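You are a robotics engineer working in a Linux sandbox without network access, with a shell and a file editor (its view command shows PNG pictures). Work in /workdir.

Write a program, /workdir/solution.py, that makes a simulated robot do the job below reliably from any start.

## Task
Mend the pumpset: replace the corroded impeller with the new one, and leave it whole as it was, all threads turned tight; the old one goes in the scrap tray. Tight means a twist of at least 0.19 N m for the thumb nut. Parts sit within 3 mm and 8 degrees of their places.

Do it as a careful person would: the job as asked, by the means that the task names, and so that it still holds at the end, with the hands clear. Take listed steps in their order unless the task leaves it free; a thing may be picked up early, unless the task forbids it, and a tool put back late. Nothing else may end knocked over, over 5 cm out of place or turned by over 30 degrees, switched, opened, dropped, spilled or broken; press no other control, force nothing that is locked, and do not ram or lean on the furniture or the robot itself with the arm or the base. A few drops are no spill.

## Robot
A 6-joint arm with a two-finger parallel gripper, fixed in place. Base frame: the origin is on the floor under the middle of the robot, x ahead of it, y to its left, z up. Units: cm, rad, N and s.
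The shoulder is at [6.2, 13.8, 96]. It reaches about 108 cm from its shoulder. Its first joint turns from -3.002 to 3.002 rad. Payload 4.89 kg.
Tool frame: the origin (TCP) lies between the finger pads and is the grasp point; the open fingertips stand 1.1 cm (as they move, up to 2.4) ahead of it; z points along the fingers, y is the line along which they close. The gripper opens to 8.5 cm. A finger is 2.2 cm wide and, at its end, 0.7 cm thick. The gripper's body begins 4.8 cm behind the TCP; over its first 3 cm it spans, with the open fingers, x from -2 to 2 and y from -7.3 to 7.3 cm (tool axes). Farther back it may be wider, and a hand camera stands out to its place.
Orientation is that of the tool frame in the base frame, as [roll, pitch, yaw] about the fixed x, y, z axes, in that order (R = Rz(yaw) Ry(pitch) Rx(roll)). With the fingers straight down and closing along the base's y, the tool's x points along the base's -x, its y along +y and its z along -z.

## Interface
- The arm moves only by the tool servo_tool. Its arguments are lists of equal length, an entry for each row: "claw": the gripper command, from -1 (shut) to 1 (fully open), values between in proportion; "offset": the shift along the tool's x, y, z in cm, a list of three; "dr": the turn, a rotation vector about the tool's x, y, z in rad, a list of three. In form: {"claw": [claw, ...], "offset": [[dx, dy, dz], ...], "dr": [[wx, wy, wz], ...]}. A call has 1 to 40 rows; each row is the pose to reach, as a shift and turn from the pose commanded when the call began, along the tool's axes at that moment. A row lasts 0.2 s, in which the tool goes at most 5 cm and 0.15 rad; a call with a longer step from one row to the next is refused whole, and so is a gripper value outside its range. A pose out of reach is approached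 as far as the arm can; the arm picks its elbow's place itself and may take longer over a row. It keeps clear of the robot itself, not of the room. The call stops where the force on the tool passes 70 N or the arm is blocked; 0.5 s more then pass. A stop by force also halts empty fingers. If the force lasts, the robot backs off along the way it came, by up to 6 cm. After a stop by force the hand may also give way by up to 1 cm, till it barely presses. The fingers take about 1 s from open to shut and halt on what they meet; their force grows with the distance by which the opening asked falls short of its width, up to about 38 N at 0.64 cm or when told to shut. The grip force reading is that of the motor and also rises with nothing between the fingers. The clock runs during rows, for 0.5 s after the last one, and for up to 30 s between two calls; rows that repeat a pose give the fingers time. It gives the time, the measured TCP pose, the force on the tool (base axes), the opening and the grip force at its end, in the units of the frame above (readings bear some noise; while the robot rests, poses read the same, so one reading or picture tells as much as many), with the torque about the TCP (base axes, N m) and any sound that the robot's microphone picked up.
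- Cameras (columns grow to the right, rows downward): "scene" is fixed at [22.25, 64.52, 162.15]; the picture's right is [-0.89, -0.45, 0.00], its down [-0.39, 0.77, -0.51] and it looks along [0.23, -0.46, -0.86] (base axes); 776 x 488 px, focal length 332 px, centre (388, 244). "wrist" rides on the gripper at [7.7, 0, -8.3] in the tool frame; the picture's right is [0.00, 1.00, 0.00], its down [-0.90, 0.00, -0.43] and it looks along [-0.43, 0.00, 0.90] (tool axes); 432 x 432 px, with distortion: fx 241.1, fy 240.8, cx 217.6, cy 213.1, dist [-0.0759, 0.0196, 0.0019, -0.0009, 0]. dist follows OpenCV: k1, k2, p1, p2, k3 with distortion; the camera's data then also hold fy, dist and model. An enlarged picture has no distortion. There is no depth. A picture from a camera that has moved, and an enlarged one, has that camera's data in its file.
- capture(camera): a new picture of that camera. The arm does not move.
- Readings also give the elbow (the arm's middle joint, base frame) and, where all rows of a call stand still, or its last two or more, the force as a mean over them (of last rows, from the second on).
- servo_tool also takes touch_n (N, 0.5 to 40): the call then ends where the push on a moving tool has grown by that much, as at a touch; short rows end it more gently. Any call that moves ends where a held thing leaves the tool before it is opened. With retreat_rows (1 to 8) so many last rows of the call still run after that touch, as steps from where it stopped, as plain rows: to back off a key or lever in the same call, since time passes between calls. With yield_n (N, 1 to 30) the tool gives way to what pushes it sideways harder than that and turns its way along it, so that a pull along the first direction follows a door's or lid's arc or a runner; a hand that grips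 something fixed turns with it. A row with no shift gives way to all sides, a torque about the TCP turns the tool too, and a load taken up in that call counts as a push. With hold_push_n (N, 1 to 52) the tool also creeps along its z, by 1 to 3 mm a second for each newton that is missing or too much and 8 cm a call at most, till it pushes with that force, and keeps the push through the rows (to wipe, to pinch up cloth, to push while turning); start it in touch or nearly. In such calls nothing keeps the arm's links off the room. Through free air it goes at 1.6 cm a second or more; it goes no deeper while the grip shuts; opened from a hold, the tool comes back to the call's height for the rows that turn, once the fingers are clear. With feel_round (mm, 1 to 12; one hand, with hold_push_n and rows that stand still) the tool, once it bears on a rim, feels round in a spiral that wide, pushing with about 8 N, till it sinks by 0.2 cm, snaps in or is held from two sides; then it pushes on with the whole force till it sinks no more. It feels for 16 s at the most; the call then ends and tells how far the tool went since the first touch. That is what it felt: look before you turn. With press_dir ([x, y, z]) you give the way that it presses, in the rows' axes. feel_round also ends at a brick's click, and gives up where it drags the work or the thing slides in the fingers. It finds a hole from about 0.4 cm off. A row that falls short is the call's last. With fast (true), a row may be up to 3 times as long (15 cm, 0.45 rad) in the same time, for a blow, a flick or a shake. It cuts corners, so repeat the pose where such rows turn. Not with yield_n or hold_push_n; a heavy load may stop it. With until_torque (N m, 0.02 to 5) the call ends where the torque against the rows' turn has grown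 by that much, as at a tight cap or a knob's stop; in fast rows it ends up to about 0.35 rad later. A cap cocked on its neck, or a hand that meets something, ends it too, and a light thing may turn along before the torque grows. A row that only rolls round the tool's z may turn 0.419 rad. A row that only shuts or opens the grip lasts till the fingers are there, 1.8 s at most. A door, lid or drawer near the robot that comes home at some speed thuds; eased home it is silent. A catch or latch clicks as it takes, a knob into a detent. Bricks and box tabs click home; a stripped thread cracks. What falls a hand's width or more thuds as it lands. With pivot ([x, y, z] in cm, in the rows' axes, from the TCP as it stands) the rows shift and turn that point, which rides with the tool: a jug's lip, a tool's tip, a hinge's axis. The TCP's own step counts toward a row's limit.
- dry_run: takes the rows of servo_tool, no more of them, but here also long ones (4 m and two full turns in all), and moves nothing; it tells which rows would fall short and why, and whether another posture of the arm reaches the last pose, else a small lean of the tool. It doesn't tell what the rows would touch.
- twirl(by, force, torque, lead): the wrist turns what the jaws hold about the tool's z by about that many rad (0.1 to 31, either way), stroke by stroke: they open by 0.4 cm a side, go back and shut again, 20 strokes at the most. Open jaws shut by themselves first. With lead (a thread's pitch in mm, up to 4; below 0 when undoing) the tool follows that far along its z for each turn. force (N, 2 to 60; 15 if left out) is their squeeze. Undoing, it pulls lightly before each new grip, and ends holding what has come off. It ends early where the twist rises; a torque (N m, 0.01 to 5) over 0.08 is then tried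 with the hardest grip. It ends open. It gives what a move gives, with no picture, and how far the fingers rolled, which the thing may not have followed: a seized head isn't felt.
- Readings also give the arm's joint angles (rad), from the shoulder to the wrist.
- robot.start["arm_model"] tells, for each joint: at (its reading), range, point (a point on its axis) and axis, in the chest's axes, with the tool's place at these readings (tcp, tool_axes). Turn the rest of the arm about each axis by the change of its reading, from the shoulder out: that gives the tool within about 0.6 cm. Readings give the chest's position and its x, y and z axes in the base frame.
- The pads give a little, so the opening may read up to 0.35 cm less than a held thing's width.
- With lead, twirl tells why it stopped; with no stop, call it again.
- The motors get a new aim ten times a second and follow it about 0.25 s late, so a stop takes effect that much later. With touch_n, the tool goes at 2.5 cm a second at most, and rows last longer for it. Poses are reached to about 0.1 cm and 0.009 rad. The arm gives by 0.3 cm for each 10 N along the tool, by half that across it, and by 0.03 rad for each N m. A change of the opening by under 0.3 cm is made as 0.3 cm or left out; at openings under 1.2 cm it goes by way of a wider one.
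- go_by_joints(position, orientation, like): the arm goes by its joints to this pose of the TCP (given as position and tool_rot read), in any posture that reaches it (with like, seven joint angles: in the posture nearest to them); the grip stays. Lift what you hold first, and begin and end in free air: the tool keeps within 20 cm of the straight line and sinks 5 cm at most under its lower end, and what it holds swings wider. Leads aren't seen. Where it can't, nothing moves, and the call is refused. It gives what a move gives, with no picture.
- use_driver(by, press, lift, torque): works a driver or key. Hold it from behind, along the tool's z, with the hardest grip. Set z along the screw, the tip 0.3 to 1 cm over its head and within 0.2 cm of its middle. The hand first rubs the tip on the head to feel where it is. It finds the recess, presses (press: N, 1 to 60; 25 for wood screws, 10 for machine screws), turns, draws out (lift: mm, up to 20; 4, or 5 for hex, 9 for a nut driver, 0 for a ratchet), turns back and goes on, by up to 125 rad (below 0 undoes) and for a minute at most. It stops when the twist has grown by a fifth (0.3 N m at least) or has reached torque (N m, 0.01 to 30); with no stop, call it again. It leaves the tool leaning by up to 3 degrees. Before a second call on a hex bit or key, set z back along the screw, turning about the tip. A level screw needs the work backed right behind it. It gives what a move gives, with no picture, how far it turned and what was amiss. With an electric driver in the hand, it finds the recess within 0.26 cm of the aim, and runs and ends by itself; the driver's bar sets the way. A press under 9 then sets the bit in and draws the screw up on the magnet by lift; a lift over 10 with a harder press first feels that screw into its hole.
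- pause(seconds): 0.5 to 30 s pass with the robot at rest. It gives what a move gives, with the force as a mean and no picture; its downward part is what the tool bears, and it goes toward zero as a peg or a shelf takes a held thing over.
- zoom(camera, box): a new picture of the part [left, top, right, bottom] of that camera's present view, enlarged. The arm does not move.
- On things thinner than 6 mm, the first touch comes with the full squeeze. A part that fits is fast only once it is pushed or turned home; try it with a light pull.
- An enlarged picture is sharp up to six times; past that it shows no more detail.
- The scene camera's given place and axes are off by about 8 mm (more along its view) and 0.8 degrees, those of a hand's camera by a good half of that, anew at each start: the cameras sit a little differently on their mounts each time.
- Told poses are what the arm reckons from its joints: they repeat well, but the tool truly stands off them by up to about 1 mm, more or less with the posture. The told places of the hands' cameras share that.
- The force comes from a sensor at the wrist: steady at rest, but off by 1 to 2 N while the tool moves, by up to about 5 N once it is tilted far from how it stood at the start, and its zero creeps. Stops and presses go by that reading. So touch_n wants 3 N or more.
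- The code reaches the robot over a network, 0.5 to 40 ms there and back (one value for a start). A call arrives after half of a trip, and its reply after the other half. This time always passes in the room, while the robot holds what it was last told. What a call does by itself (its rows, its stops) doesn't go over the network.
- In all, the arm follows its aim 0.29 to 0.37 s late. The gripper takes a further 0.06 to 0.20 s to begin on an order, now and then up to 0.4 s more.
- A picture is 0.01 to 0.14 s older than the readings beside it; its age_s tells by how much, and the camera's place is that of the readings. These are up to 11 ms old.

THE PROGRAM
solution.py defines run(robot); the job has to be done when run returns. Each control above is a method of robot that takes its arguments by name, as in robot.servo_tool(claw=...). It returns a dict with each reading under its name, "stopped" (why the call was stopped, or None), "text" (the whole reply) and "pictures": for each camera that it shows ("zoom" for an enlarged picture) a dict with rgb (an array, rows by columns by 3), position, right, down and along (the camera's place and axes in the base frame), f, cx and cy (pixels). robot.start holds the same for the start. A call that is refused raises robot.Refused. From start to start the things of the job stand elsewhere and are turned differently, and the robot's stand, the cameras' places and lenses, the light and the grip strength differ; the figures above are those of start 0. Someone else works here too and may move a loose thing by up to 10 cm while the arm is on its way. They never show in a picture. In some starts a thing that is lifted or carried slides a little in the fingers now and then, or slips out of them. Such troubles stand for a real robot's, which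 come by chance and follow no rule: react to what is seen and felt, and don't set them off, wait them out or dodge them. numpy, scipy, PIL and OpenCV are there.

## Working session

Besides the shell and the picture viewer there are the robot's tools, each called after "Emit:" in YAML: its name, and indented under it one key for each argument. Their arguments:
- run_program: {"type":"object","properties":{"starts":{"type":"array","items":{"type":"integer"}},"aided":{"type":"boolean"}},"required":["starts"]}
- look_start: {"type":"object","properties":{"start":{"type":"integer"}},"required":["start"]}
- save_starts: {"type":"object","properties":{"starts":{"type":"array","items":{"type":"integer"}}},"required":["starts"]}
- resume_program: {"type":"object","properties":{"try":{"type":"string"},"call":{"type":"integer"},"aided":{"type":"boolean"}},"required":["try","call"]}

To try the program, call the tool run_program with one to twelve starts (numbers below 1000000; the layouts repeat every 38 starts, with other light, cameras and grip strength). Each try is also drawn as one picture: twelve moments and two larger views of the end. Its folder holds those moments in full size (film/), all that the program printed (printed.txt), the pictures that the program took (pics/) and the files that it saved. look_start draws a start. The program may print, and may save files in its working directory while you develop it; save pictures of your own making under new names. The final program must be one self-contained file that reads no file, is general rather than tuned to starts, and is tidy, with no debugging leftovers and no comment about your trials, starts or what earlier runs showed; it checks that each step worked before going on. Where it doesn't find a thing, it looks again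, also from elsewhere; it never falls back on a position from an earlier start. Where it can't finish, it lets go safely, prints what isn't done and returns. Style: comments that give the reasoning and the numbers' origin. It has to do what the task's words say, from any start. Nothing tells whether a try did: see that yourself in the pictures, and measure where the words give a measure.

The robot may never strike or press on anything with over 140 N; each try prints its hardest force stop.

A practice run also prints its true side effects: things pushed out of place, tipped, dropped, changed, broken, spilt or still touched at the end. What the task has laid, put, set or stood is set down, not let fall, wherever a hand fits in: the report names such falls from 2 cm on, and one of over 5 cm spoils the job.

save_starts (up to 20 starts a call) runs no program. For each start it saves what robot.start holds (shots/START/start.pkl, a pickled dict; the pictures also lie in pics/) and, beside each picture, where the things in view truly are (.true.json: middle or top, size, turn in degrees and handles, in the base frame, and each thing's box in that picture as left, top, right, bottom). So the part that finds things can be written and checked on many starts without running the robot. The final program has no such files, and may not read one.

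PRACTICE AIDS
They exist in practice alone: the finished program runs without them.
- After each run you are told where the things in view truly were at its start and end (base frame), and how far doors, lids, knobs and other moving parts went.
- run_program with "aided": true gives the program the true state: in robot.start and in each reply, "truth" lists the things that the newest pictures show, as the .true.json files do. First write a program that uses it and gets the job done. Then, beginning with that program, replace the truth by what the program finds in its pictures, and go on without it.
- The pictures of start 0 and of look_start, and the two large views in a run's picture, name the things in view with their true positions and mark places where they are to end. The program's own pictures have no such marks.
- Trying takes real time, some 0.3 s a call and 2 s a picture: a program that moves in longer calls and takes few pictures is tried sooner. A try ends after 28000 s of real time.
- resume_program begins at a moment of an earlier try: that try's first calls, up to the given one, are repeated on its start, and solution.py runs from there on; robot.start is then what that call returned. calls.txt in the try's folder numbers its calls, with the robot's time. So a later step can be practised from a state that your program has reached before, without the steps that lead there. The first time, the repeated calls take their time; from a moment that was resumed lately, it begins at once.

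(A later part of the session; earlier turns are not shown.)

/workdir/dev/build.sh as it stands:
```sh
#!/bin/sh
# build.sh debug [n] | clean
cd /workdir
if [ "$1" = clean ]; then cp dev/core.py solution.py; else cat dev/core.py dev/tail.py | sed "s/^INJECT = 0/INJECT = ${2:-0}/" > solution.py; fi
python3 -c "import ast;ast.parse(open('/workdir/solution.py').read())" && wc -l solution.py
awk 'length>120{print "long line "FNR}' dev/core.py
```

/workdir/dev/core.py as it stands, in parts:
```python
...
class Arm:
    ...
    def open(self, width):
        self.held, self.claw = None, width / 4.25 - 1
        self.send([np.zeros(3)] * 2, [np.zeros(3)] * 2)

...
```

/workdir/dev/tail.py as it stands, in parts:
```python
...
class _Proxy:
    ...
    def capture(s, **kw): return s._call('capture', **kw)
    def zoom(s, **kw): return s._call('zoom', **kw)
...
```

```bash
cd /workdir; cmp solution.py dev/core.py && echo same; for r in 029_start1066 029_start1116; do echo $r; awk '{printf "%s:%s%s ", $1,$2,substr($4,1,1)}' runs/$r/calls.txt | cut -d' ' -f70-215; done
```

```text
same
029_start1066
70:163.2s 71:164.5s 72:166.9s 73:168.7s 74:173.0s 75:176.8s 76:180.8s 77:184.8s 78:189.3s 79:193.1s 80:197.2s 81:201.4s 82:205.4s 83:209.2s 84:213.3s 85:217.1s 86:221.3s 87:225.2s 88:229.2s 89:232.0s 90:234.4s 91:235.7s 92:238.3s 93:246.2s 94:250.9s 95:250.9z 96:252.5s 97:254.2s 98:256.4s 99:259.0s 100:259.0z 101:260.2s 102:263.1s 103:264.3s 104:265.5s 105:267.9s 106:270.8s 107:274.8s 108:278.9s 109:282.9s 110:286.9s 111:290.9s 112:295.0s 113:299.0s 114:302.8s 115:307.0s 116:311.1s 117:315.1s 118:319.1s 119:323.4s 120:324.7s 121:326.0s 122:329.8s 123:333.8s 124:336.6s 125:338.9s 126:340.2s 127:343.0s 128:347.1s 129:349.6s 130:351.8s 131:353.2s 132:354.9s 133:354.9c 134:354.9z 135:355.4z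 136:357.3s 137:357.3c 138:357.4z 139:359.6s 140:360.9s 141:364.5s 142:375.4s 143:375.4z 144:376.9s 145:378.1s 146:380.5s 147:382.1s 148:386.2s 149:389.4s 150:393.6s 151:395.8s 152:398.4s 153:399.9s 154:399.9c 155:399.9z 156:400.4z 157:400.8z 158:401.3z 159:401.5z 160:401.9z 161:402.2z 162:402.4z 163:402.6z 164:402.9z 165:403.1z 166:405.2s 167:407.9s 168:409.3s 169:409.3c 170:409.9z 171:410.3z 172:410.7z 173:411.2z 174:411.8z 175:412.3z 176:412.7z 177:413.1z 178:413.6z 179:415.4s 180:418.4s 181:419.9s 182:419.9c 183:420.4z 184:420.8z 185:421.3z 186:421.7z 187:422.2z 188:422.7z 189:423.1z 190:423.6z 191:423.9z 192:424.1z 193:424.3z 194:424.5z 195:424.7z 196:424.9z 197:426.7s 198:429.9s 199:431.6s 200:431.6c 201:432.0z 202:432.5z 203:433.0z 204:433.3z 205:433.8z 206:434.3z 207:434.7z 208:435.1z 209:435.5z 210:435.9z 211:436.3z 212:436.8z 213:437.2z 214:437.6z 215:437.8z
029_start1116
70:163.0s 71:164.3s 72:166.7s 73:168.5s 74:172.6s 75:176.6s 76:180.8s 77:184.7s 78:188.7s 79:192.7s 80:196.8s 81:200.6s 82:204.8s 83:208.7s 84:212.7s 85:216.7s 86:220.9s 87:222.3s 88:223.5s 89:227.8s 90:231.8s 91:234.6s 92:237.0s 93:238.2s 94:240.2s 95:242.4s 96:243.8s 97:245.3s 98:245.3c 99:245.3z 100:245.9z 101:246.2z 102:246.6z 103:248.8s 104:250.0s 105:250.0c 106:250.1z 107:252.5s 108:254.1s 109:258.4s 110:270.4s 111:270.4z 112:272.1s 113:273.4s 114:275.8s 115:277.2s 116:284.1s 117:287.2s 118:290.1s 119:292.4s 120:294.6s 121:296.0s 122:296.1c 123:296.1z 124:296.6z 125:297.0z 126:297.5z 127:298.1z 128:298.7z 129:299.2z 130:299.7z 131:300.0z 132:300.4z 133:303.4s 134:303.4c 135:303.4z 136:305.4s 137:305.4c 138:305.5z 139:307.5s 140:307.5c 141:307.5z 142:309.7s 143:309.8c 144:309.8z 145:312.0s 146:312.0c 147:312.5z 148:313.0z 149:313.4z 150:313.8z 151:314.3z 152:314.6z 153:314.9z 154:315.2z 155:318.6s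 156:318.6c 157:319.1z 158:319.5z 159:320.0z 160:320.4z 161:321.0z 162:321.4z 163:321.8z 164:322.2z 165:322.7z 166:323.0z 167:323.4z 168:323.8z 169:324.2z 170:324.6z 171:328.2s 172:328.2c 173:328.5z 174:329.1z 175:329.4z 176:329.8z 177:330.2z 178:330.7z 179:331.2z 180:331.6z 181:332.0z 182:332.4z 183:332.8z 184:333.2z 185:333.6z 186:334.0z 187:334.3z 188:339.7s 189:339.7c 190:340.0z 191:340.3z 192:340.7z 193:341.0z 194:341.4z 195:341.8z 196:342.2z 197:342.5z 198:342.8z 199:347.9s 200:350.9s 201:350.9c 202:351.5z 203:352.0z 204:352.4z 205:352.8z 206:353.3z 207:353.7z 208:354.2z 209:354.6z 210:355.0z 211:355.4z 212:355.9z 213:356.3z 214:356.7z 215:357.1z
```

View /workdir/runs/029_start1066/film.png

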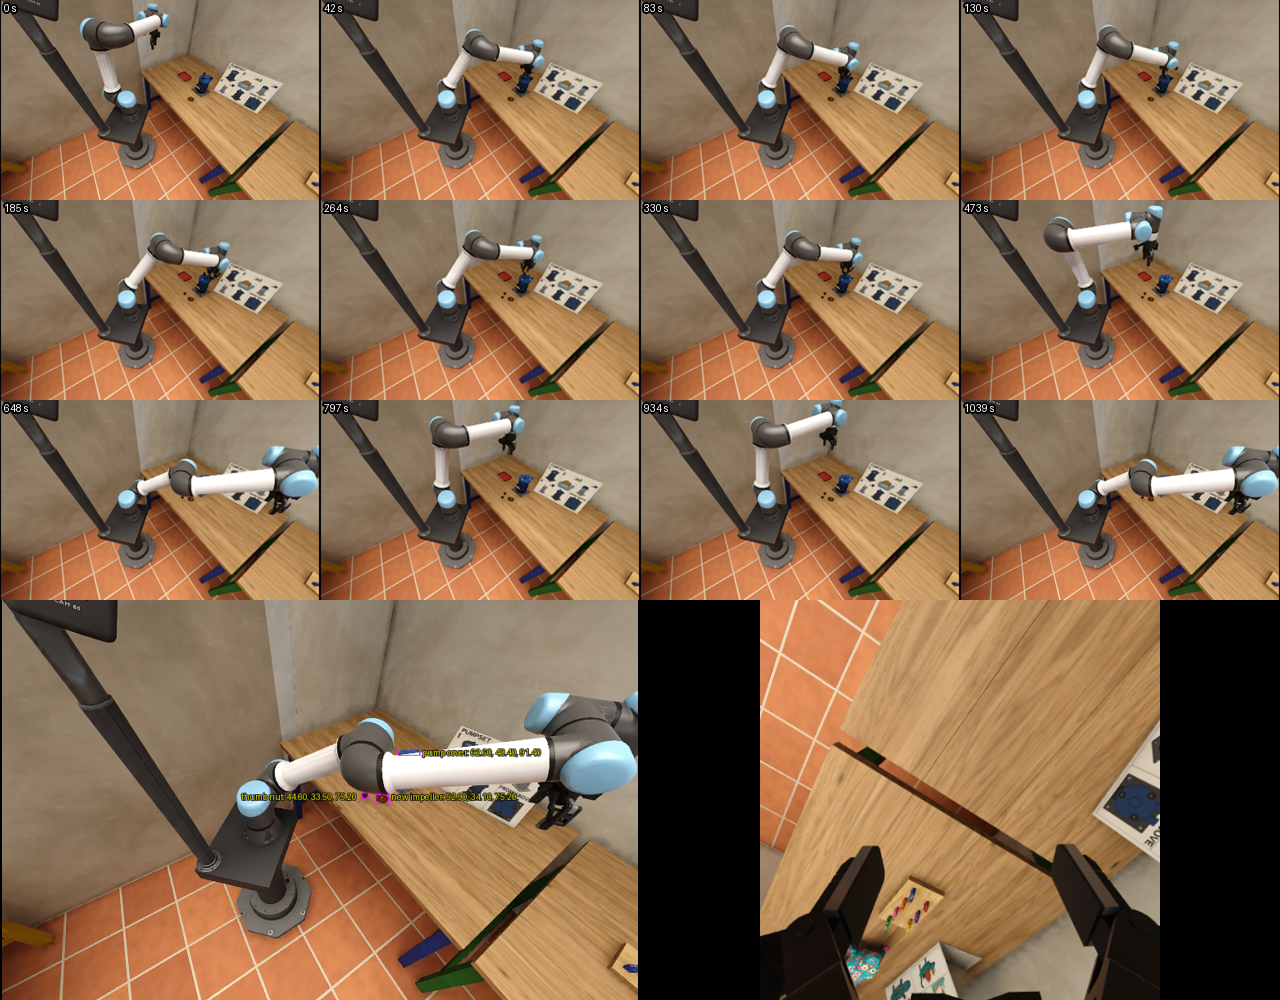

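View /workdir/runs/029_start1116/film.png

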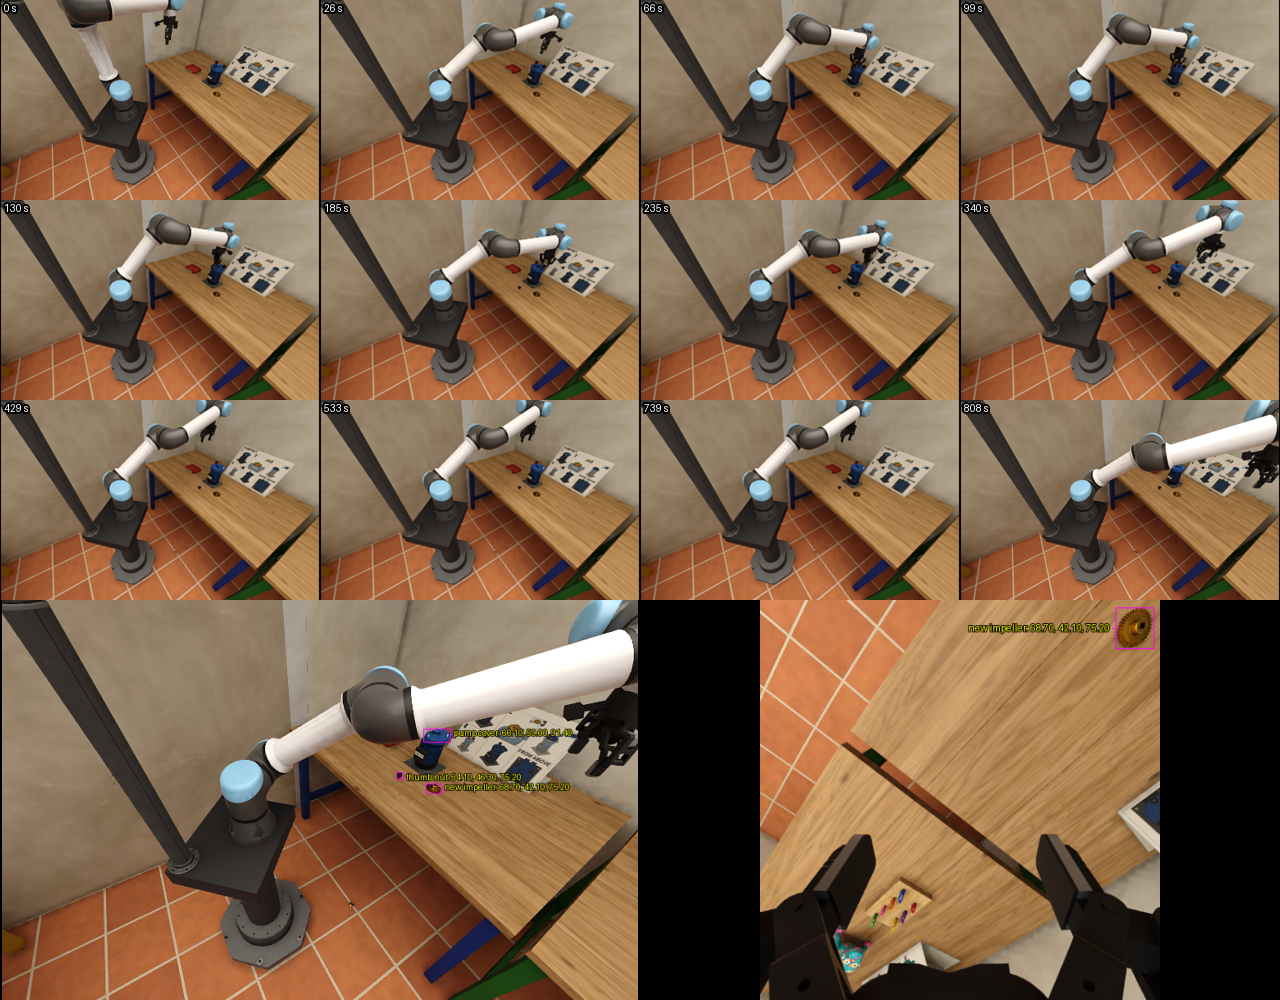

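```bash
cd /workdir && cp dev/core.py dev/core_v3.py && sh dev/build.sh debug && python3 - <<'E'
import cv2,numpy as np,glob
fs=['runs/029_start1066/pics/%s.png'%n for n in ('138_zoom','143_zoom','154_wrist','169_wrist')]+['runs/029_start1116/pics/%s.png'%n for n in ('102_zoom','106_zoom','111_zoom','122_wrist')]
ims=[]
for f in fs:
    im=cv2.imread(f); im=cv2.resize((255*(im/255.)**0.7).astype(np.uint8),(400,400)); cv2.putText(im,f[9:].replace('/pics',''),(4,14),0,0.5,(0,255,255),1); ims.append(im)
cv2.imwrite('dev/m.jpg',np.vstack([np.hstack(ims[:4]),np.hstack(ims[4:])]))
E
```

```text
1454 solution.py[ WARN:0@0.018] global loadsave.cpp:275 findDecoder imread_('runs/029_start1066/pics/138_zoom.png'): can't open/read file: check file path/integrity
Traceback (most recent call last):
  File "<stdin>", line 5, in <module>
TypeError: unsupported operand type(s) for /: 'NoneType' and 'float'
```

View /workdir/dev/m.jpg

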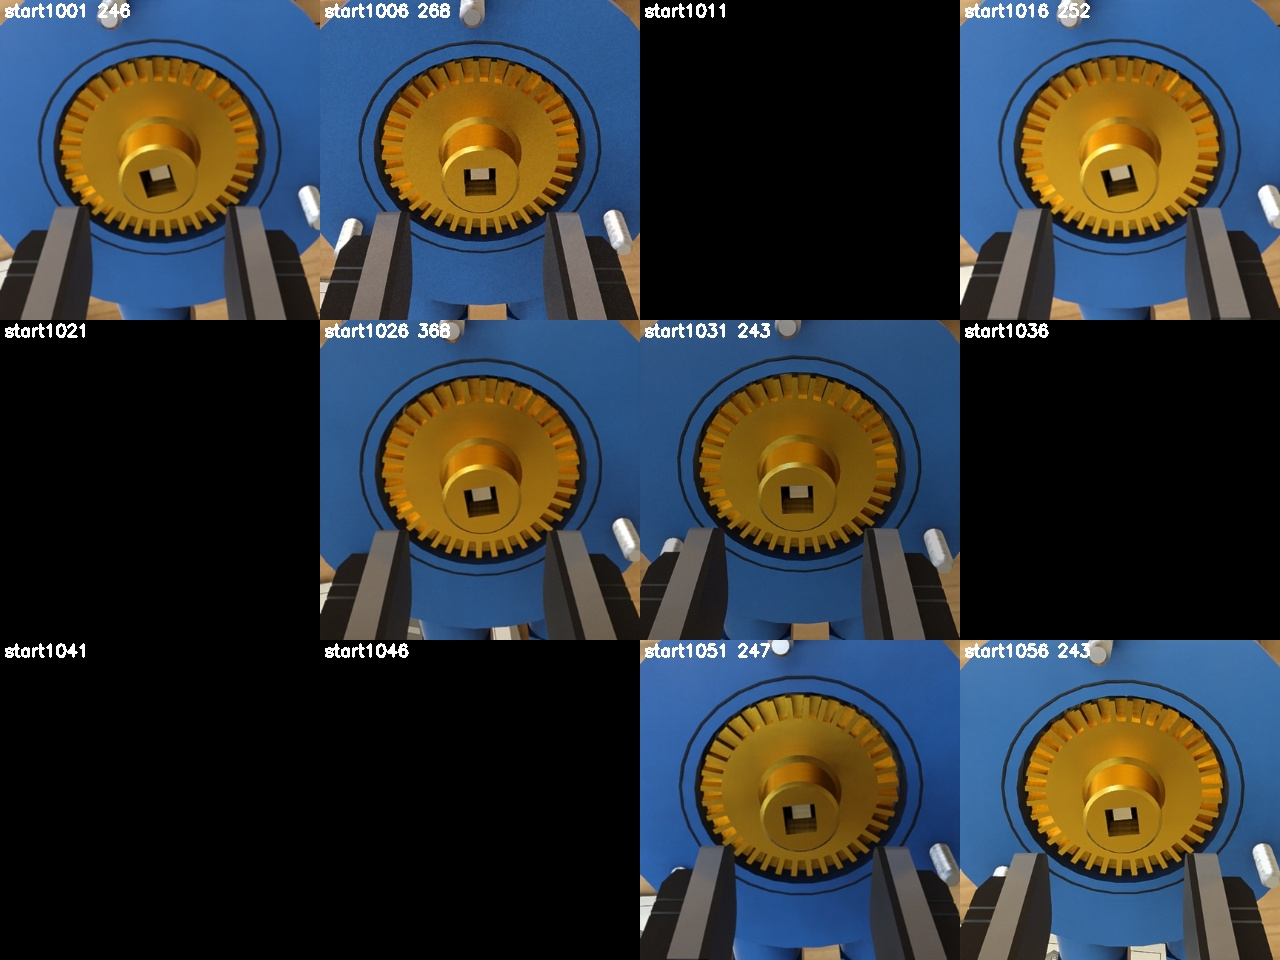

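Emit:
run_program:
  starts: [1066,1116]
  aided: true

```text
start 1066: the program ran to its end; ended at 1053 s after 468 calls; force stops 0; side effects: none; picture: runs/030_start1066/film.png
truly, at the start (base frame, cm): new impeller middle [52.9, 34.1, 75.2], turned 13.0 degrees; pump cover middle [62.6, 48.4, 91.4], turned -45.0 degrees; thumb nut middle [59.3, 45.1, 92.1], turned -45.0 degrees; thumb nut middle [67.1, 47.2, 92.1], turned -45.0 degrees; thumb nut middle [61.4, 53.0, 92.1], turned -45.0 degrees; scrap tray top [43.8, 67.9, 74.4], turned -45.0 degrees
truly, at the end (base frame, cm): pump cover middle [62.6, 48.4, 91.4], turned -45.0 degrees; thumb nut middle [59.3, 45.1, 92.1], turned 63.0 degrees; thumb nut middle [67.1, 47.2, 92.1], turned 62.0 degrees; thumb nut middle [61.4, 53.0, 92.1], turned 33.0 degrees; corroded impeller middle [43.6, 67.1, 75.6], turned -9.0 degrees; scrap tray top [43.8, 67.9, 74.4], turned -45.0 degrees; scrap tray middle [43.8, 67.9, 75.2], turned -45.0 degrees; leaflet middle [98.4, 48.6, 87.3], turned -32.0 degrees
The pumpset is mended.

start 1116: the program ran to its end; ended at 1041 s after 468 calls; force stops 0; side effects: none; picture: runs/030_start1116/film.png
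truly, at the start (base frame, cm): new impeller middle [68.7, 42.1, 75.2], turned 90.0 degrees; pump cover middle [66.1, 59.0, 91.4], turned -45.0 degrees; thumb nut middle [62.8, 55.7, 92.1], turned -45.0 degrees; thumb nut middle [70.7, 57.8, 92.1], turned -45.0 degrees; thumb nut middle [64.9, 63.6, 92.1], turned -45.0 degrees; scrap tray top [47.4, 78.5, 74.4], turned -45.0 degrees
truly, at the end (base frame, cm): pump cover middle [66.1, 59.1, 91.4], turned -45.0 degrees; thumb nut middle [62.8, 55.7, 92.1], turned 76.0 degrees; thumb nut middle [70.7, 57.8, 92.1], turned 64.0 degrees; thumb nut middle [64.9, 63.6, 92.1], turned 133.0 degrees; corroded impeller middle [47.1, 77.7, 75.6], turned -21.0 degrees; scrap tray top [47.4, 78.5, 74.4], turned -45.0 degrees; scrap tray middle [47.4, 78.5, 75.2], turned -45.0 degrees; leaflet middle [99.8, 70.0, 87.3], turned -46.0 degrees
The pumpset is mended.
```

```bash
cd /workdir && ls runs/029_start1066/pics | grep png | sed -n 24,44p | tr '\n' ' '; echo; ls runs/029_start1116/pics | grep png | sed -n 20,40p | tr '\n' ' '; cat runs/029_start1066/pics/$(ls runs/029_start1066/pics | grep json | sed -n 28p)
```

```text
191_wrist.png 192_zoom.png 193_zoom.png 194_zoom.png 195_zoom.png 196_zoom.png 197_zoom.png 198_zoom.png 199_zoom.png 200_zoom.png 201_zoom.png 202_zoom.png 206_wrist.png 207_zoom.png 208_zoom.png 209_zoom.png 210_zoom.png 211_zoom.png 212_zoom.png 213_zoom.png 214_zoom.png 
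130_zoom.png 134_wrist.png 135_zoom.png 141_zoom.png 153_wrist.png 154_zoom.png 155_zoom.png 156_zoom.png 157_zoom.png 158_zoom.png 159_zoom.png 160_zoom.png 161_zoom.png 162_zoom.png 163_zoom.png 166_wrist.png 167_zoom.png 169_wrist.png 170_zoom.png 172_wrist.png 173_zoom.png {"position": [44.94, 23.61, 113.29], "right": [-0.2559, 0.9667, 0.0024], "down": [0.8729, 0.2301, 0.4302], "along": [0.4153, 0.1123, -0.9028], "f": 1283.3, "cx": 240.7, "cy": 1206.1, "age_s": 0.019}
```

```bash
cd /workdir && cat > dev/show.py <<'E'
import sys,cv2,numpy as np,glob
# show.py RUN call call ... : the pictures of these calls (numbers as in calls.txt); several runs may follow each other
ims=[];run=None
for a in sys.argv[1:]:
    if not a.isdigit():
        run='runs/'+a; calls=[int(l.split()[0]) for l in open(run+'/calls.txt') if l.split()[3] in('zoom','capture')]
        pics=[f for f in sorted(glob.glob(run+'/pics/*.png'),key=lambda f:int(f.split('/')[-1].split('_')[0])) if '/000_' not in f]; continue
    f=pics[calls.index(int(a))]
    im=cv2.resize((255*(cv2.imread(f)/255.)**0.7).astype(np.uint8),(400,400)); cv2.putText(im,run[9:]+' #'+a,(4,14),0,0.5,(0,255,255),1); ims.append(im)
while len(ims)%4: ims.append(ims[0]*0)
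cv2.imwrite('dev/m.jpg',np.vstack([np.hstack(ims[i:i+4]) for i in range(0,len(ims),4)])); print('ok')
E
python3 dev/show.py 029_start1066 135 138 143 154 029_start1116 102 106 111 122
cat > solution.py <<'E'
def run(robot):
    s = robot.start
    print({k: s[k] for k in ('t', 'position', 'tool_rot', 'gripper_width', 'grip_force', 'stopped')})
    r = robot.capture(camera='wrist'); robot.capture(camera='scene')
    print([(t['name'], t.get('centre'), t.get('tilt')) for t in r['truth']])
E
```

```text
ok
```

View /workdir/dev/m.jpg

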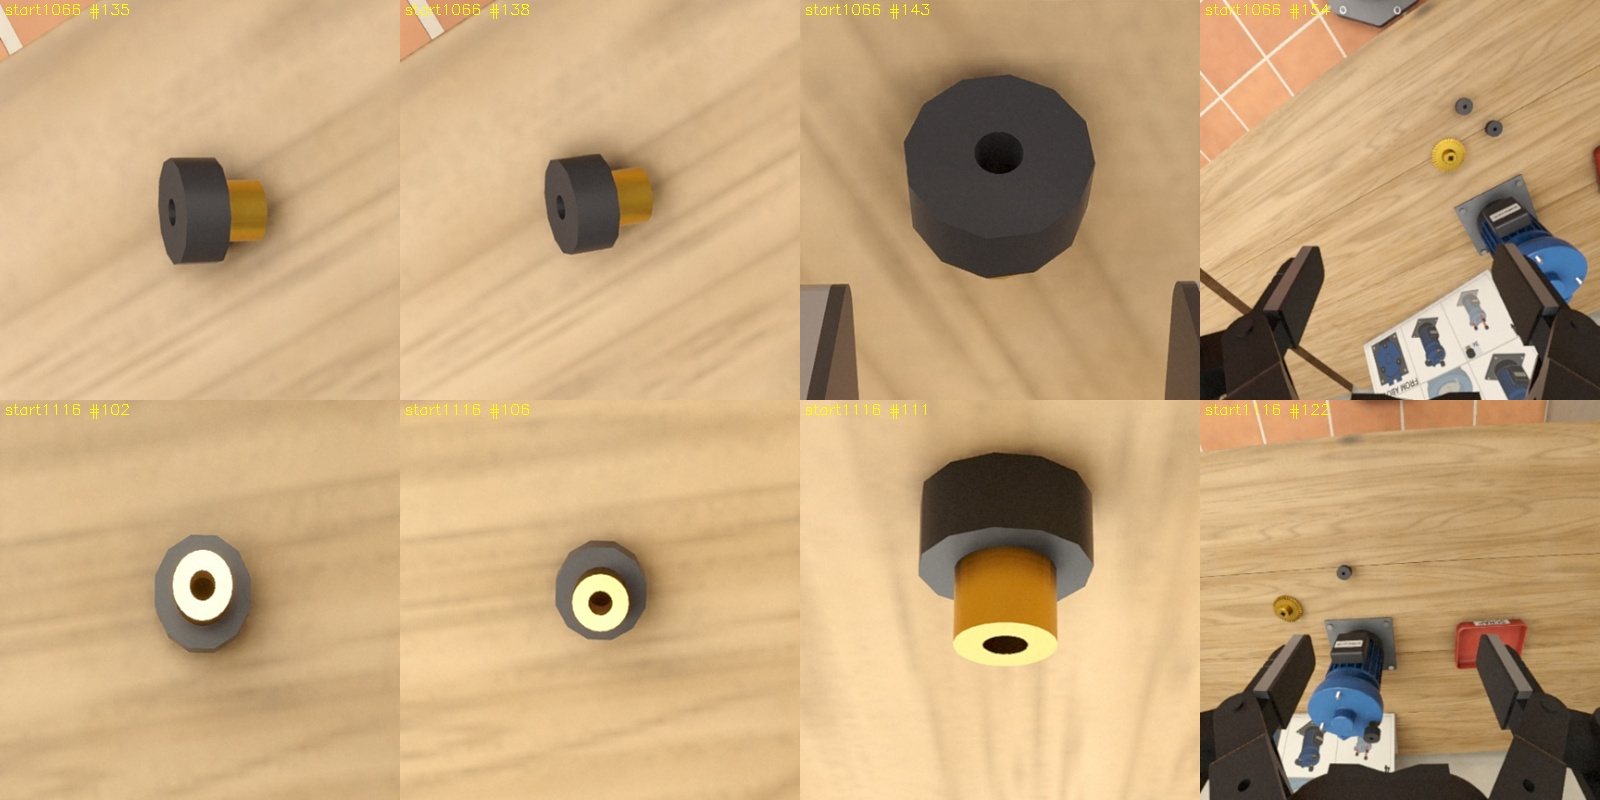

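Emit:
resume_program:
  try: "029_start1066"
  call: 148
  aided: true

```text
start 1066: the program ran to its end; ended at 386 s after 2 calls; force stops 0; side effects: sparepump nut2 is still touched; picture: runs/031_start1066/film.png
truly, at the start (base frame, cm): new impeller middle [52.9, 34.1, 75.2], turned 13.0 degrees; pump cover middle [62.6, 48.4, 91.4], turned -45.0 degrees; thumb nut middle [59.3, 45.1, 92.1], turned -45.0 degrees; thumb nut middle [67.1, 47.2, 92.1], turned -45.0 degrees; thumb nut middle [61.4, 53.0, 92.1], turned -45.0 degrees; scrap tray top [43.8, 67.9, 74.4], turned -45.0 degrees
truly, at the end (base frame, cm): new impeller middle [52.9, 34.1, 75.2], turned 13.0 degrees; pump cover middle [62.6, 48.4, 91.4], turned -45.0 degrees; thumb nut middle [42.8, 21.6, 78.5], turned -152.0 degrees; scrap tray top [43.8, 67.9, 74.4], turned -45.0 degrees
{'t': 386.2, 'position': [43.06, 20.86, 80.12], 'tool_rot': [-3.136, 0.147, -1.249], 'gripper_width': 2.41, 'grip_force': 35.7, 'stopped': None}
[('new impeller', [52.9, 34.1, 75.2], 0), ('pump cover', [62.6, 48.4, 91.4], 0), ('thumb nut', [46.5, 39.4, 75.2], 0), ('thumb nut', [44.6, 33.5, 75.2], 0), ('thumb nut', [42.8, 21.6, 78.5], 67), ('scrap tray', None, None)]
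```

Emit:
resume_program:
  try: "029_start1066"
  call: 150
  aided: true

```text
start 1066: the program ran to its end; ended at 394 s after 2 calls; force stops 0; side effects: sparepump nut2 is still touched; picture: runs/032_start1066/film.png
truly, at the start (base frame, cm): new impeller middle [52.9, 34.1, 75.2], turned 13.0 degrees; pump cover middle [62.6, 48.4, 91.4], turned -45.0 degrees; thumb nut middle [59.3, 45.1, 92.1], turned -45.0 degrees; thumb nut middle [67.1, 47.2, 92.1], turned -45.0 degrees; thumb nut middle [61.4, 53.0, 92.1], turned -45.0 degrees; scrap tray top [43.8, 67.9, 74.4], turned -45.0 degrees
truly, at the end (base frame, cm): new impeller middle [52.9, 34.1, 75.2], turned 13.0 degrees; pump cover middle [62.6, 48.4, 91.4], turned -45.0 degrees; thumb nut middle [46.5, 39.4, 75.2], turned 102.0 degrees; thumb nut middle [44.6, 33.5, 75.2], turned 105.0 degrees; thumb nut middle [52.2, 25.4, 112.1], turned 88.0 degrees; scrap tray top [43.8, 67.9, 74.4], turned -45.0 degrees
{'t': 394.0, 'position': [52.46, 24.37, 113.54], 'tool_rot': [2.538, -0.544, 3.074], 'gripper_width': 2.41, 'grip_force': 36.3, 'stopped': None}
[('new impeller', [52.9, 34.1, 75.2], 0), ('pump cover', [62.6, 48.4, 91.4], 0), ('thumb nut', [46.5, 39.4, 75.2], 0), ('thumb nut', [44.6, 33.5, 75.2], 0), ('thumb nut', [52.2, 25.4, 112.1], 36), ('scrap tray', None, None)]
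```

Emit:
resume_program:
  try: "029_start1116"
  call: 116
  aided: true

```text
start 1116: the program ran to its end; ended at 284 s after 2 calls; force stops 0; side effects: sparepump nut1 is still touched; picture: runs/033_start1116/film.png
truly, at the start (base frame, cm): new impeller middle [68.7, 42.1, 75.2], turned 90.0 degrees; pump cover middle [66.1, 59.0, 91.4], turned -45.0 degrees; thumb nut middle [62.8, 55.7, 92.1], turned -45.0 degrees; thumb nut middle [70.7, 57.8, 92.1], turned -45.0 degrees; thumb nut middle [64.9, 63.6, 92.1], turned -45.0 degrees; scrap tray top [47.4, 78.5, 74.4], turned -45.0 degrees
truly, at the end (base frame, cm): new impeller middle [68.7, 42.1, 75.2], turned 90.0 degrees; pump cover middle [66.1, 59.0, 91.4], turned -45.0 degrees; thumb nut middle [54.1, 46.3, 75.2], turned 112.0 degrees; thumb nut middle [34.9, 45.7, 80.4], turned 142.0 degrees; thumb nut middle [64.9, 63.6, 92.1], turned -45.0 degrees; scrap tray top [47.4, 78.5, 74.4], turned -45.0 degrees; scrap tray middle [47.4, 78.5, 75.2], turned -45.0 degrees
{'t': 284.1, 'position': [34.23, 46.43, 81.93], 'tool_rot': [3.138, 0.749, 2.354], 'gripper_width': 2.56, 'grip_force': 35.2, 'stopped': None}
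[('new impeller', [68.7, 42.1, 75.2], 0), ('pump cover', [66.1, 59.0, 91.4], 0), ('thumb nut', [54.1, 46.3, 75.2], 0), ('thumb nut', [34.9, 45.7, 80.4], 180), ('thumb nut', [64.9, 63.6, 92.1], 0), ('scrap tray', None, None), ('scrap tray', [47.4, 78.5, 75.2], 0)]
```

Emit:
resume_program:
  try: "029_start1116"
  call: 118
  aided: true

```text
start 1116: the program ran to its end; ended at 292 s after 2 calls; force stops 0; side effects: sparepump nut1 is still touched; picture: runs/034_start1116/film.png
truly, at the start (base frame, cm): new impeller middle [68.7, 42.1, 75.2], turned 90.0 degrees; pump cover middle [66.1, 59.0, 91.4], turned -45.0 degrees; thumb nut middle [62.8, 55.7, 92.1], turned -45.0 degrees; thumb nut middle [70.7, 57.8, 92.1], turned -45.0 degrees; thumb nut middle [64.9, 63.6, 92.1], turned -45.0 degrees; scrap tray top [47.4, 78.5, 74.4], turned -45.0 degrees
truly, at the end (base frame, cm): new impeller middle [68.7, 42.1, 75.2], turned 90.0 degrees; pump cover middle [66.1, 59.0, 91.4], turned -45.0 degrees; thumb nut middle [54.1, 46.3, 75.2], turned 112.0 degrees; thumb nut middle [48.1, 51.3, 110.7], turned -115.0 degrees; thumb nut middle [64.9, 63.6, 92.1], turned -45.0 degrees; scrap tray top [47.4, 78.5, 74.4], turned -45.0 degrees
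{'t': 291.9, 'position': [47.83, 52.53, 112.01], 'tool_rot': [-2.861, -0.55, -1.737], 'gripper_width': 2.56, 'grip_force': 35.4, 'stopped': None}
[('new impeller', [68.7, 42.1, 75.2], 0), ('pump cover', [66.1, 59.0, 91.4], 0), ('thumb nut', [54.1, 46.3, 75.2], 0), ('thumb nut', [48.1, 51.3, 110.7], 104), ('thumb nut', [64.9, 63.6, 92.1], 0), ('scrap tray', None, None)]
```

```bash
cd /workdir && cat > solution.py <<'E'
def run(robot):
    s = robot.start
    print({k: s[k] for k in ('t', 'position', 'gripper_width', 'grip_force', 'stopped')}, [l for l in s['text'].split('\n') if 'heard' in l or 'sound' in l])
    for box in ([0, 0, 776, 488], [200, 240, 460, 488]):
        r = robot.zoom(camera='scene', box=box)
        print([(t['name'], t.get('centre'), t.get('tilt')) for t in r['truth'] if 'nut' in t['name']])
E
```

```text
(no output)
```

Emit:
resume_program:
  try: "029_start1066"
  call: 153
  aided: true

```text
start 1066: the program ran to its end; ended at 400 s after 2 calls; force stops 0; side effects: sparepump nut2 on the floor; picture: runs/035_start1066/film.png
truly, at the start (base frame, cm): new impeller middle [52.9, 34.1, 75.2], turned 13.0 degrees; pump cover middle [62.6, 48.4, 91.4], turned -45.0 degrees; thumb nut middle [59.3, 45.1, 92.1], turned -45.0 degrees; thumb nut middle [67.1, 47.2, 92.1], turned -45.0 degrees; thumb nut middle [61.4, 53.0, 92.1], turned -45.0 degrees; scrap tray top [43.8, 67.9, 74.4], turned -45.0 degrees
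truly, at the end (base frame, cm): new impeller middle [52.9, 34.1, 75.2], turned 13.0 degrees; pump cover middle [62.6, 48.4, 91.4], turned -45.0 degrees; thumb nut middle [46.5, 39.4, 75.2], turned 102.0 degrees; thumb nut middle [44.6, 33.5, 75.2], turned 105.0 degrees; thumb nut middle [4.0, 48.7, 1.2], turned 72.0 degrees; scrap tray top [43.8, 67.9, 74.4], turned -45.0 degrees
{'t': 399.9, 'position': [52.1, 25.59, 104.93], 'gripper_width': 8.51, 'grip_force': 0.0, 'stopped': None} []
[('thumb nut', [46.5, 39.4, 75.2], 0), ('thumb nut', [44.6, 33.5, 75.2], 0), ('thumb nut', [4.0, 48.7, 1.2], 90)]
[('thumb nut', [46.5, 39.4, 75.2], 0), ('thumb nut', [4.0, 48.7, 1.2], 90)]
```

View /workdir/dev/scenes0.jpg

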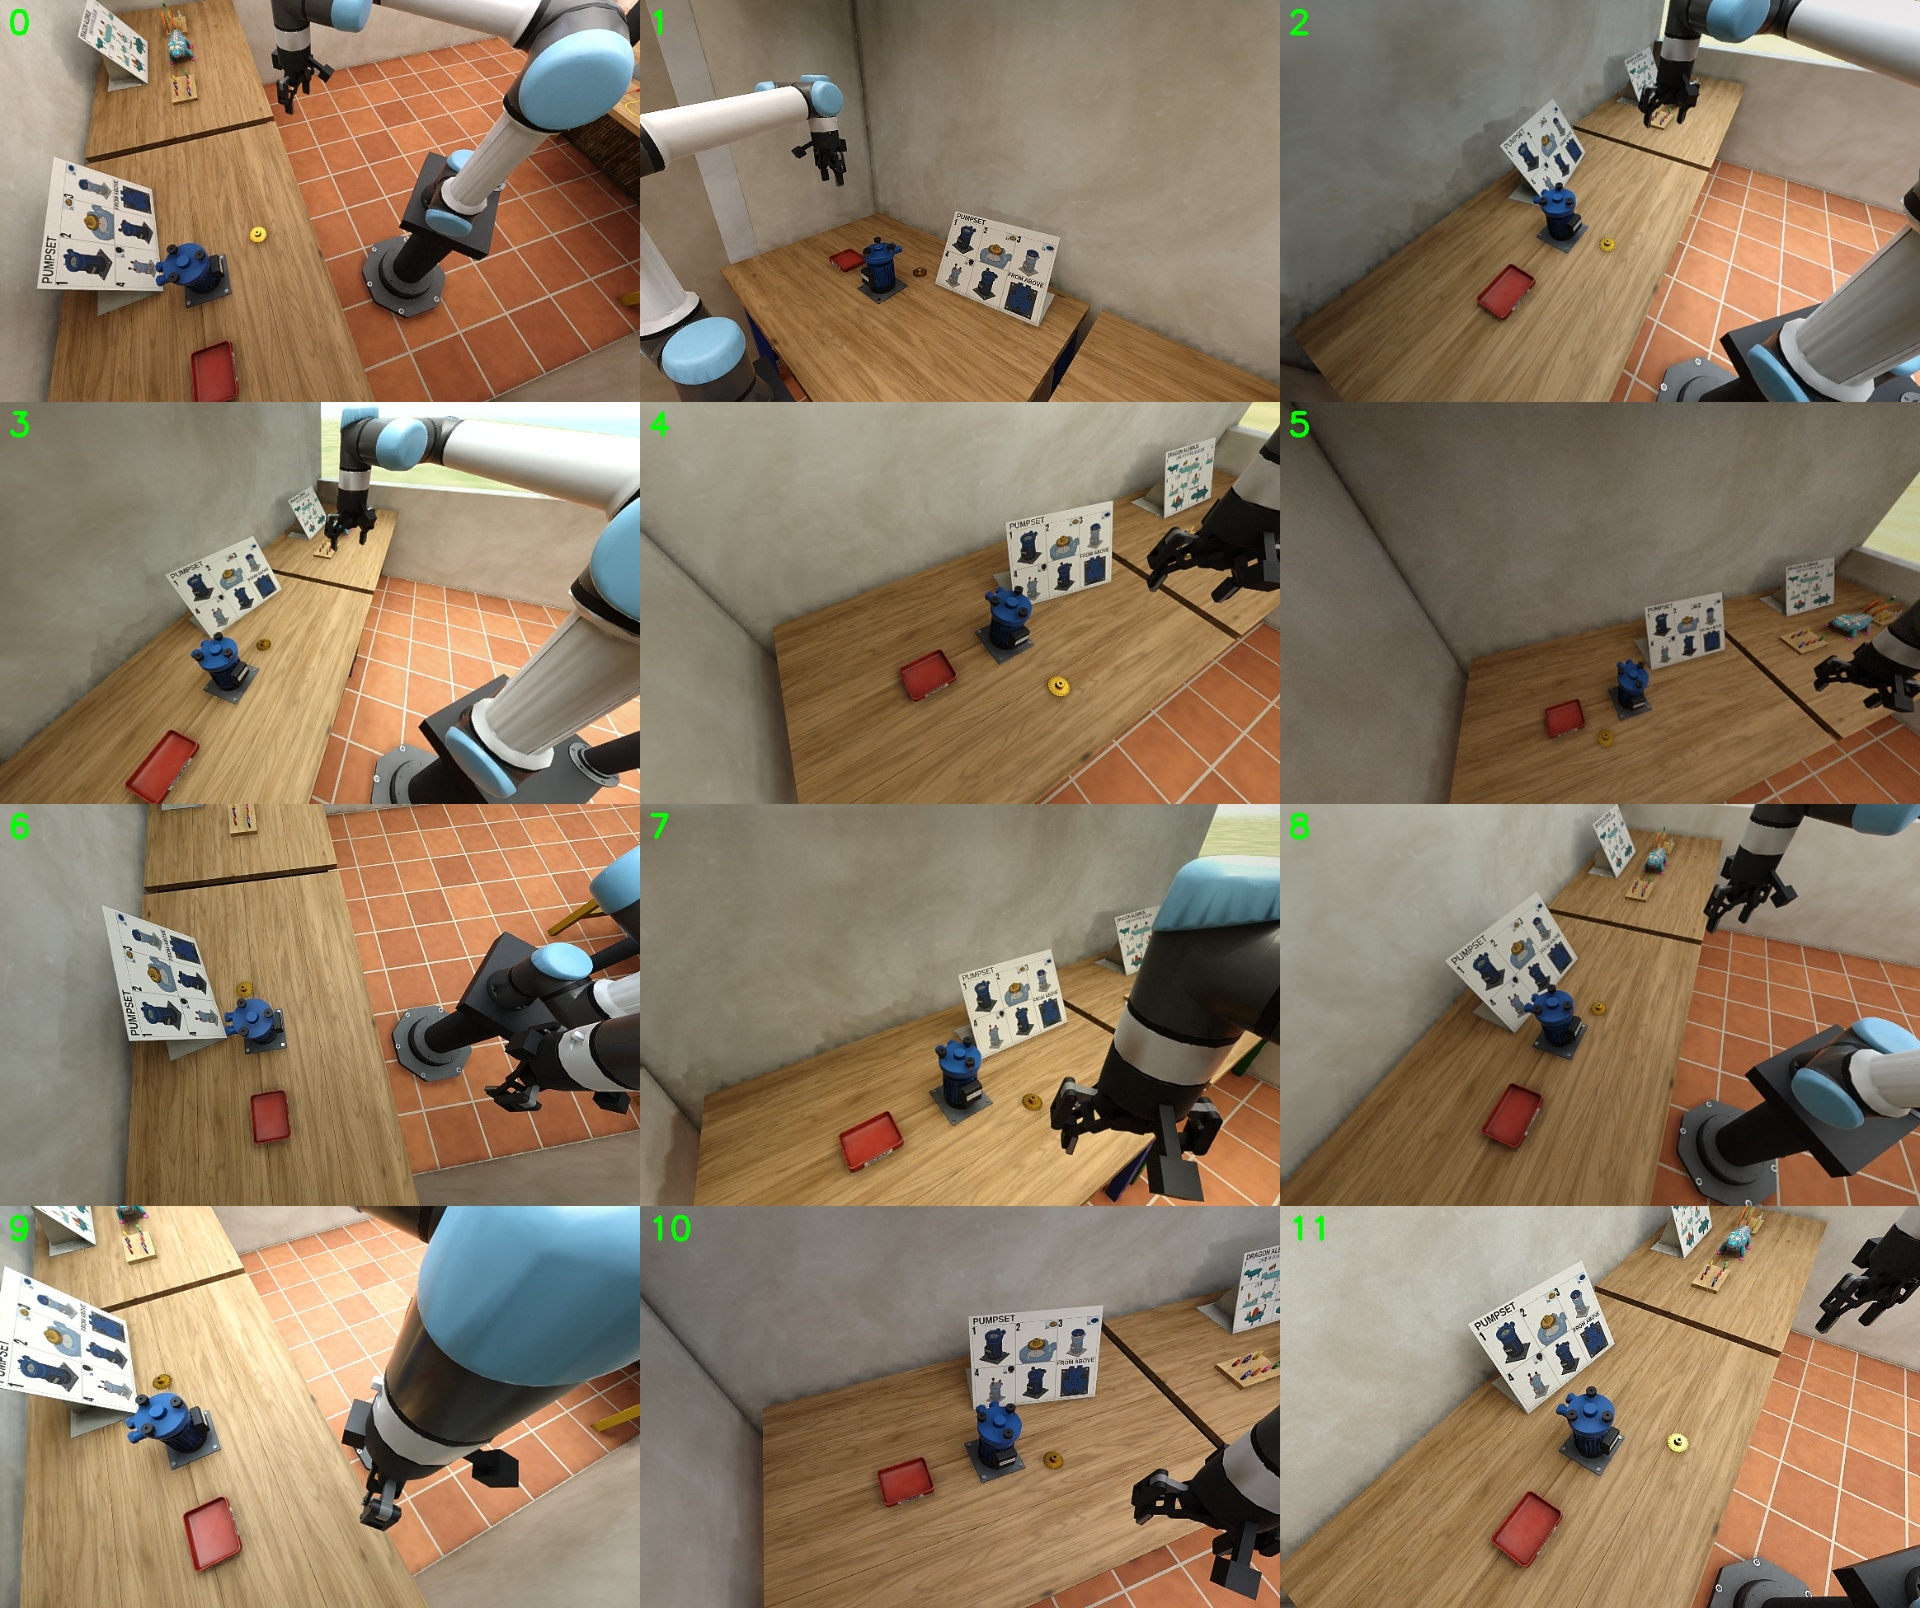

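```bash
cd /workdir && cp dev/core.py solution.py; cat dev/t_slip.py; python3 dev/t_slip.py n $(ls -d runs/01[0-9]_* runs/02[0-5]_* | while read r; do [ -f $r/log.txt ] && echo $r; done) 2>&1 | cut -c1-170 | tail -60
```

```text
import glob, re, sys, numpy as np
nat = 0; runs = 0
for f in sorted(sum([glob.glob('runs/%s_*/log.txt' % r) for r in sys.argv[2:]], [])):
    L = open(f).read().split('\n'); runs += 1
    m = next((re.search(r'pump P\(([-\d.]+) ([-\d.]+) ([-\d.]+) y([-\d.]+)', l) for l in L if '  pump P' in l), None)
    if not m: continue
    px, py, pz, yaw = map(float, m.groups()); c, s = np.cos(np.radians(yaw)), np.sin(np.radians(yaw))
    loc = lambda p: np.round([c * (p[0] - px) + s * (p[1] - py), -s * (p[0] - px) + c * (p[1] - py), p[2] - 74], 0).astype(int).tolist()
    seen = None
    for i, l in enumerate(L):
        m = re.search(r"! (\w+) Mishap\('the (.*) slipped", l)
        if m and l[:7] != seen:
            seen = l[:7]; inj = 'INJECT' in L[i - 2]
            if sys.argv[1] == 'n' and inj: continue
            nat += not inj
            p = eval(re.search(r' p (\[.*?\])', L[i - 1])[1])
            prev = next(eval(re.search(r' p (\[.*?\])', k)[1]) for k in L[i - 2::-1] if ' rows ' in k)
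            nxt = next((k for k in L[i:] if '< find view' in k or 'nowhere' in k), '')
            e = re.search(r'est P\(([-\d.]+) ([-\d.]+) ([-\d.]+) y[-\d.]+ l([-\d.]+)', nxt)
            print(f[5:16], l[:7], 'INJ' if inj else 'nat', m[2][:8], m[1], 'from', loc(prev), 'at', loc(p), '->', (loc([float(x) for x in e.groups()[:3]]), e[4]) if e else 'LOST')
print('natural', nat, 'in', runs)
natural 0 in 0
```

```bash
cd /workdir && cat dev/t_feas.py; cat dev/data.py; cat dev/t_col.py | head -60
```

```text
import sys; sys.path.insert(0,'dev')
from dbg import *
import pickle, json, time
class R:
    def __init__(s,n): s.start=pickle.load(open(f'shots/{n}/start.pkl','rb'))
class V:
    def room(s,p,k): return np.full(p.shape[:-1],20.)
def mk(n):
    j=Job(R(n)); t=json.load(open(f'shots/{n}/pics/000_scene.true.json'))['things']
    c=[x for x in t if x['name']=='pump cover'][0]
    j.pump=Pose([*c['centre'][:2],90.2]).spun(np.radians(c['yaw']-90)); j.bench=74.0
    j.tray=Pose(j.pump(np.array([-.5,-27,0]))).at(74.4).spun(np.radians(c['yaw'])); j.overviews=[V()]
    return j
if __name__=='__main__':
    rng=np.random.default_rng(1)
    kind,tilts={'n':('nut',(0,67,90,180)),'i':('imp',(0,139,180)),'c':('cov',(0,158,180))}[sys.argv[1]]
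    for n in (1,6,19):
        j=mk(n); part={'nut':j.nuts[0],'imp':j.new,'cov':j.cover}[kind]
        for tilt in tilts:
            out=[]
            for r in eval(sys.argv[2]):
                ok=tot=0; left=[]
                for k in range(int(sys.argv[3])):
                    a=rng.uniform(-np.pi,np.pi); q=np.array([r*np.cos(a),r*np.sin(a),-FLANGE])
                    if np.abs(q[:2]).max()<7+part.radius*.5: q[2]+=.6
                    part.pose=part.resting(turn(UP*rng.uniform(0,6.3))@turn([0,np.radians(tilt),0]),j.pump(q))
                    if j.gaps(part.pose(part.hull),part).min()<-.1: continue
                    tot+=1
                    try: w,_=j.choose(part,part.grasps(),[V()]); ok+=1
                    except Mishap: left.append(int(np.degrees(a)))
                out.append('r%g %d/%d%s'%(r,ok,tot,left if left else ''))
            print(n,tilt,' '.join(out),flush=True)
import pickle, glob, os, numpy as np
def load(path):
    d=pickle.load(open(path,'rb')); return d
def runs():
    return sorted(glob.glob('/workdir/runs/010_start*')+glob.glob('/workdir/runs/012_start*'),key=lambda s:int(s.split('start')[-1]))
def truth0(n):
    import json
    return json.load(open(f'/workdir/shots/{n}/pics/000_scene.true.json'))['things']
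def named(tr,name):
    return [t for t in tr if t['name']==name]
import sys; sys.path.insert(0,'dev')
from dbg import *
import glob
# colour statistics at the core of upright parts, from truth, over all recorded runs
K={'thumb nut':(Nut,'black'),'pump cover':(Cover,'blue'),'corroded impeller':(Impeller,'green'),'new impeller':(Impeller,'brass')}
out={k:[] for k in K}
for run in sorted(glob.glob('runs/01[345]_start*')):
    wood=None
    for f in sorted(glob.glob(run+'/v*.pkl')):
        d=load(f)
        if not d[2]: continue
        whole='dist' in d[0] and np.any(d[0]['dist'])
        v=mkview(f,wood=None if whole else wood)
        if whole: wood=v.wood
        for t in d[2]:
            if t['name'] in K and t['tilt']<3:
                cls,col=K[t['name']]; c=np.array(t['centre']); p=Pose(c-MIDDLE)
                px=v.project(p(cls.core))
                if (t['name']=='new impeller' and v.share('blue',p(cls.core))>.1) or v.read(v.seen,px).mean()<0.8 or v.camera().inv()(c)[2]<5: continue
                L=v.read(v.log,px); r,g,b=L.T
                out[t['name']].append((v.share(col,p(cls.core)),whole,f[5:],np.median(np.exp(L)-12,0).round(),np.round(v.wood,2),v.share('green',p(cls.core))))
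for k,o in out.items():
    o.sort(key=lambda x:x[0]); s=np.array([x[0] for x in o])
    print(k,len(o),np.percentile(s,[1,3,10,25,50]))
    for x in o[:int(len(o)*.12):max(1,int(len(o)*.012))]: print('   %.2f'%x[0],*x[1:5])
```

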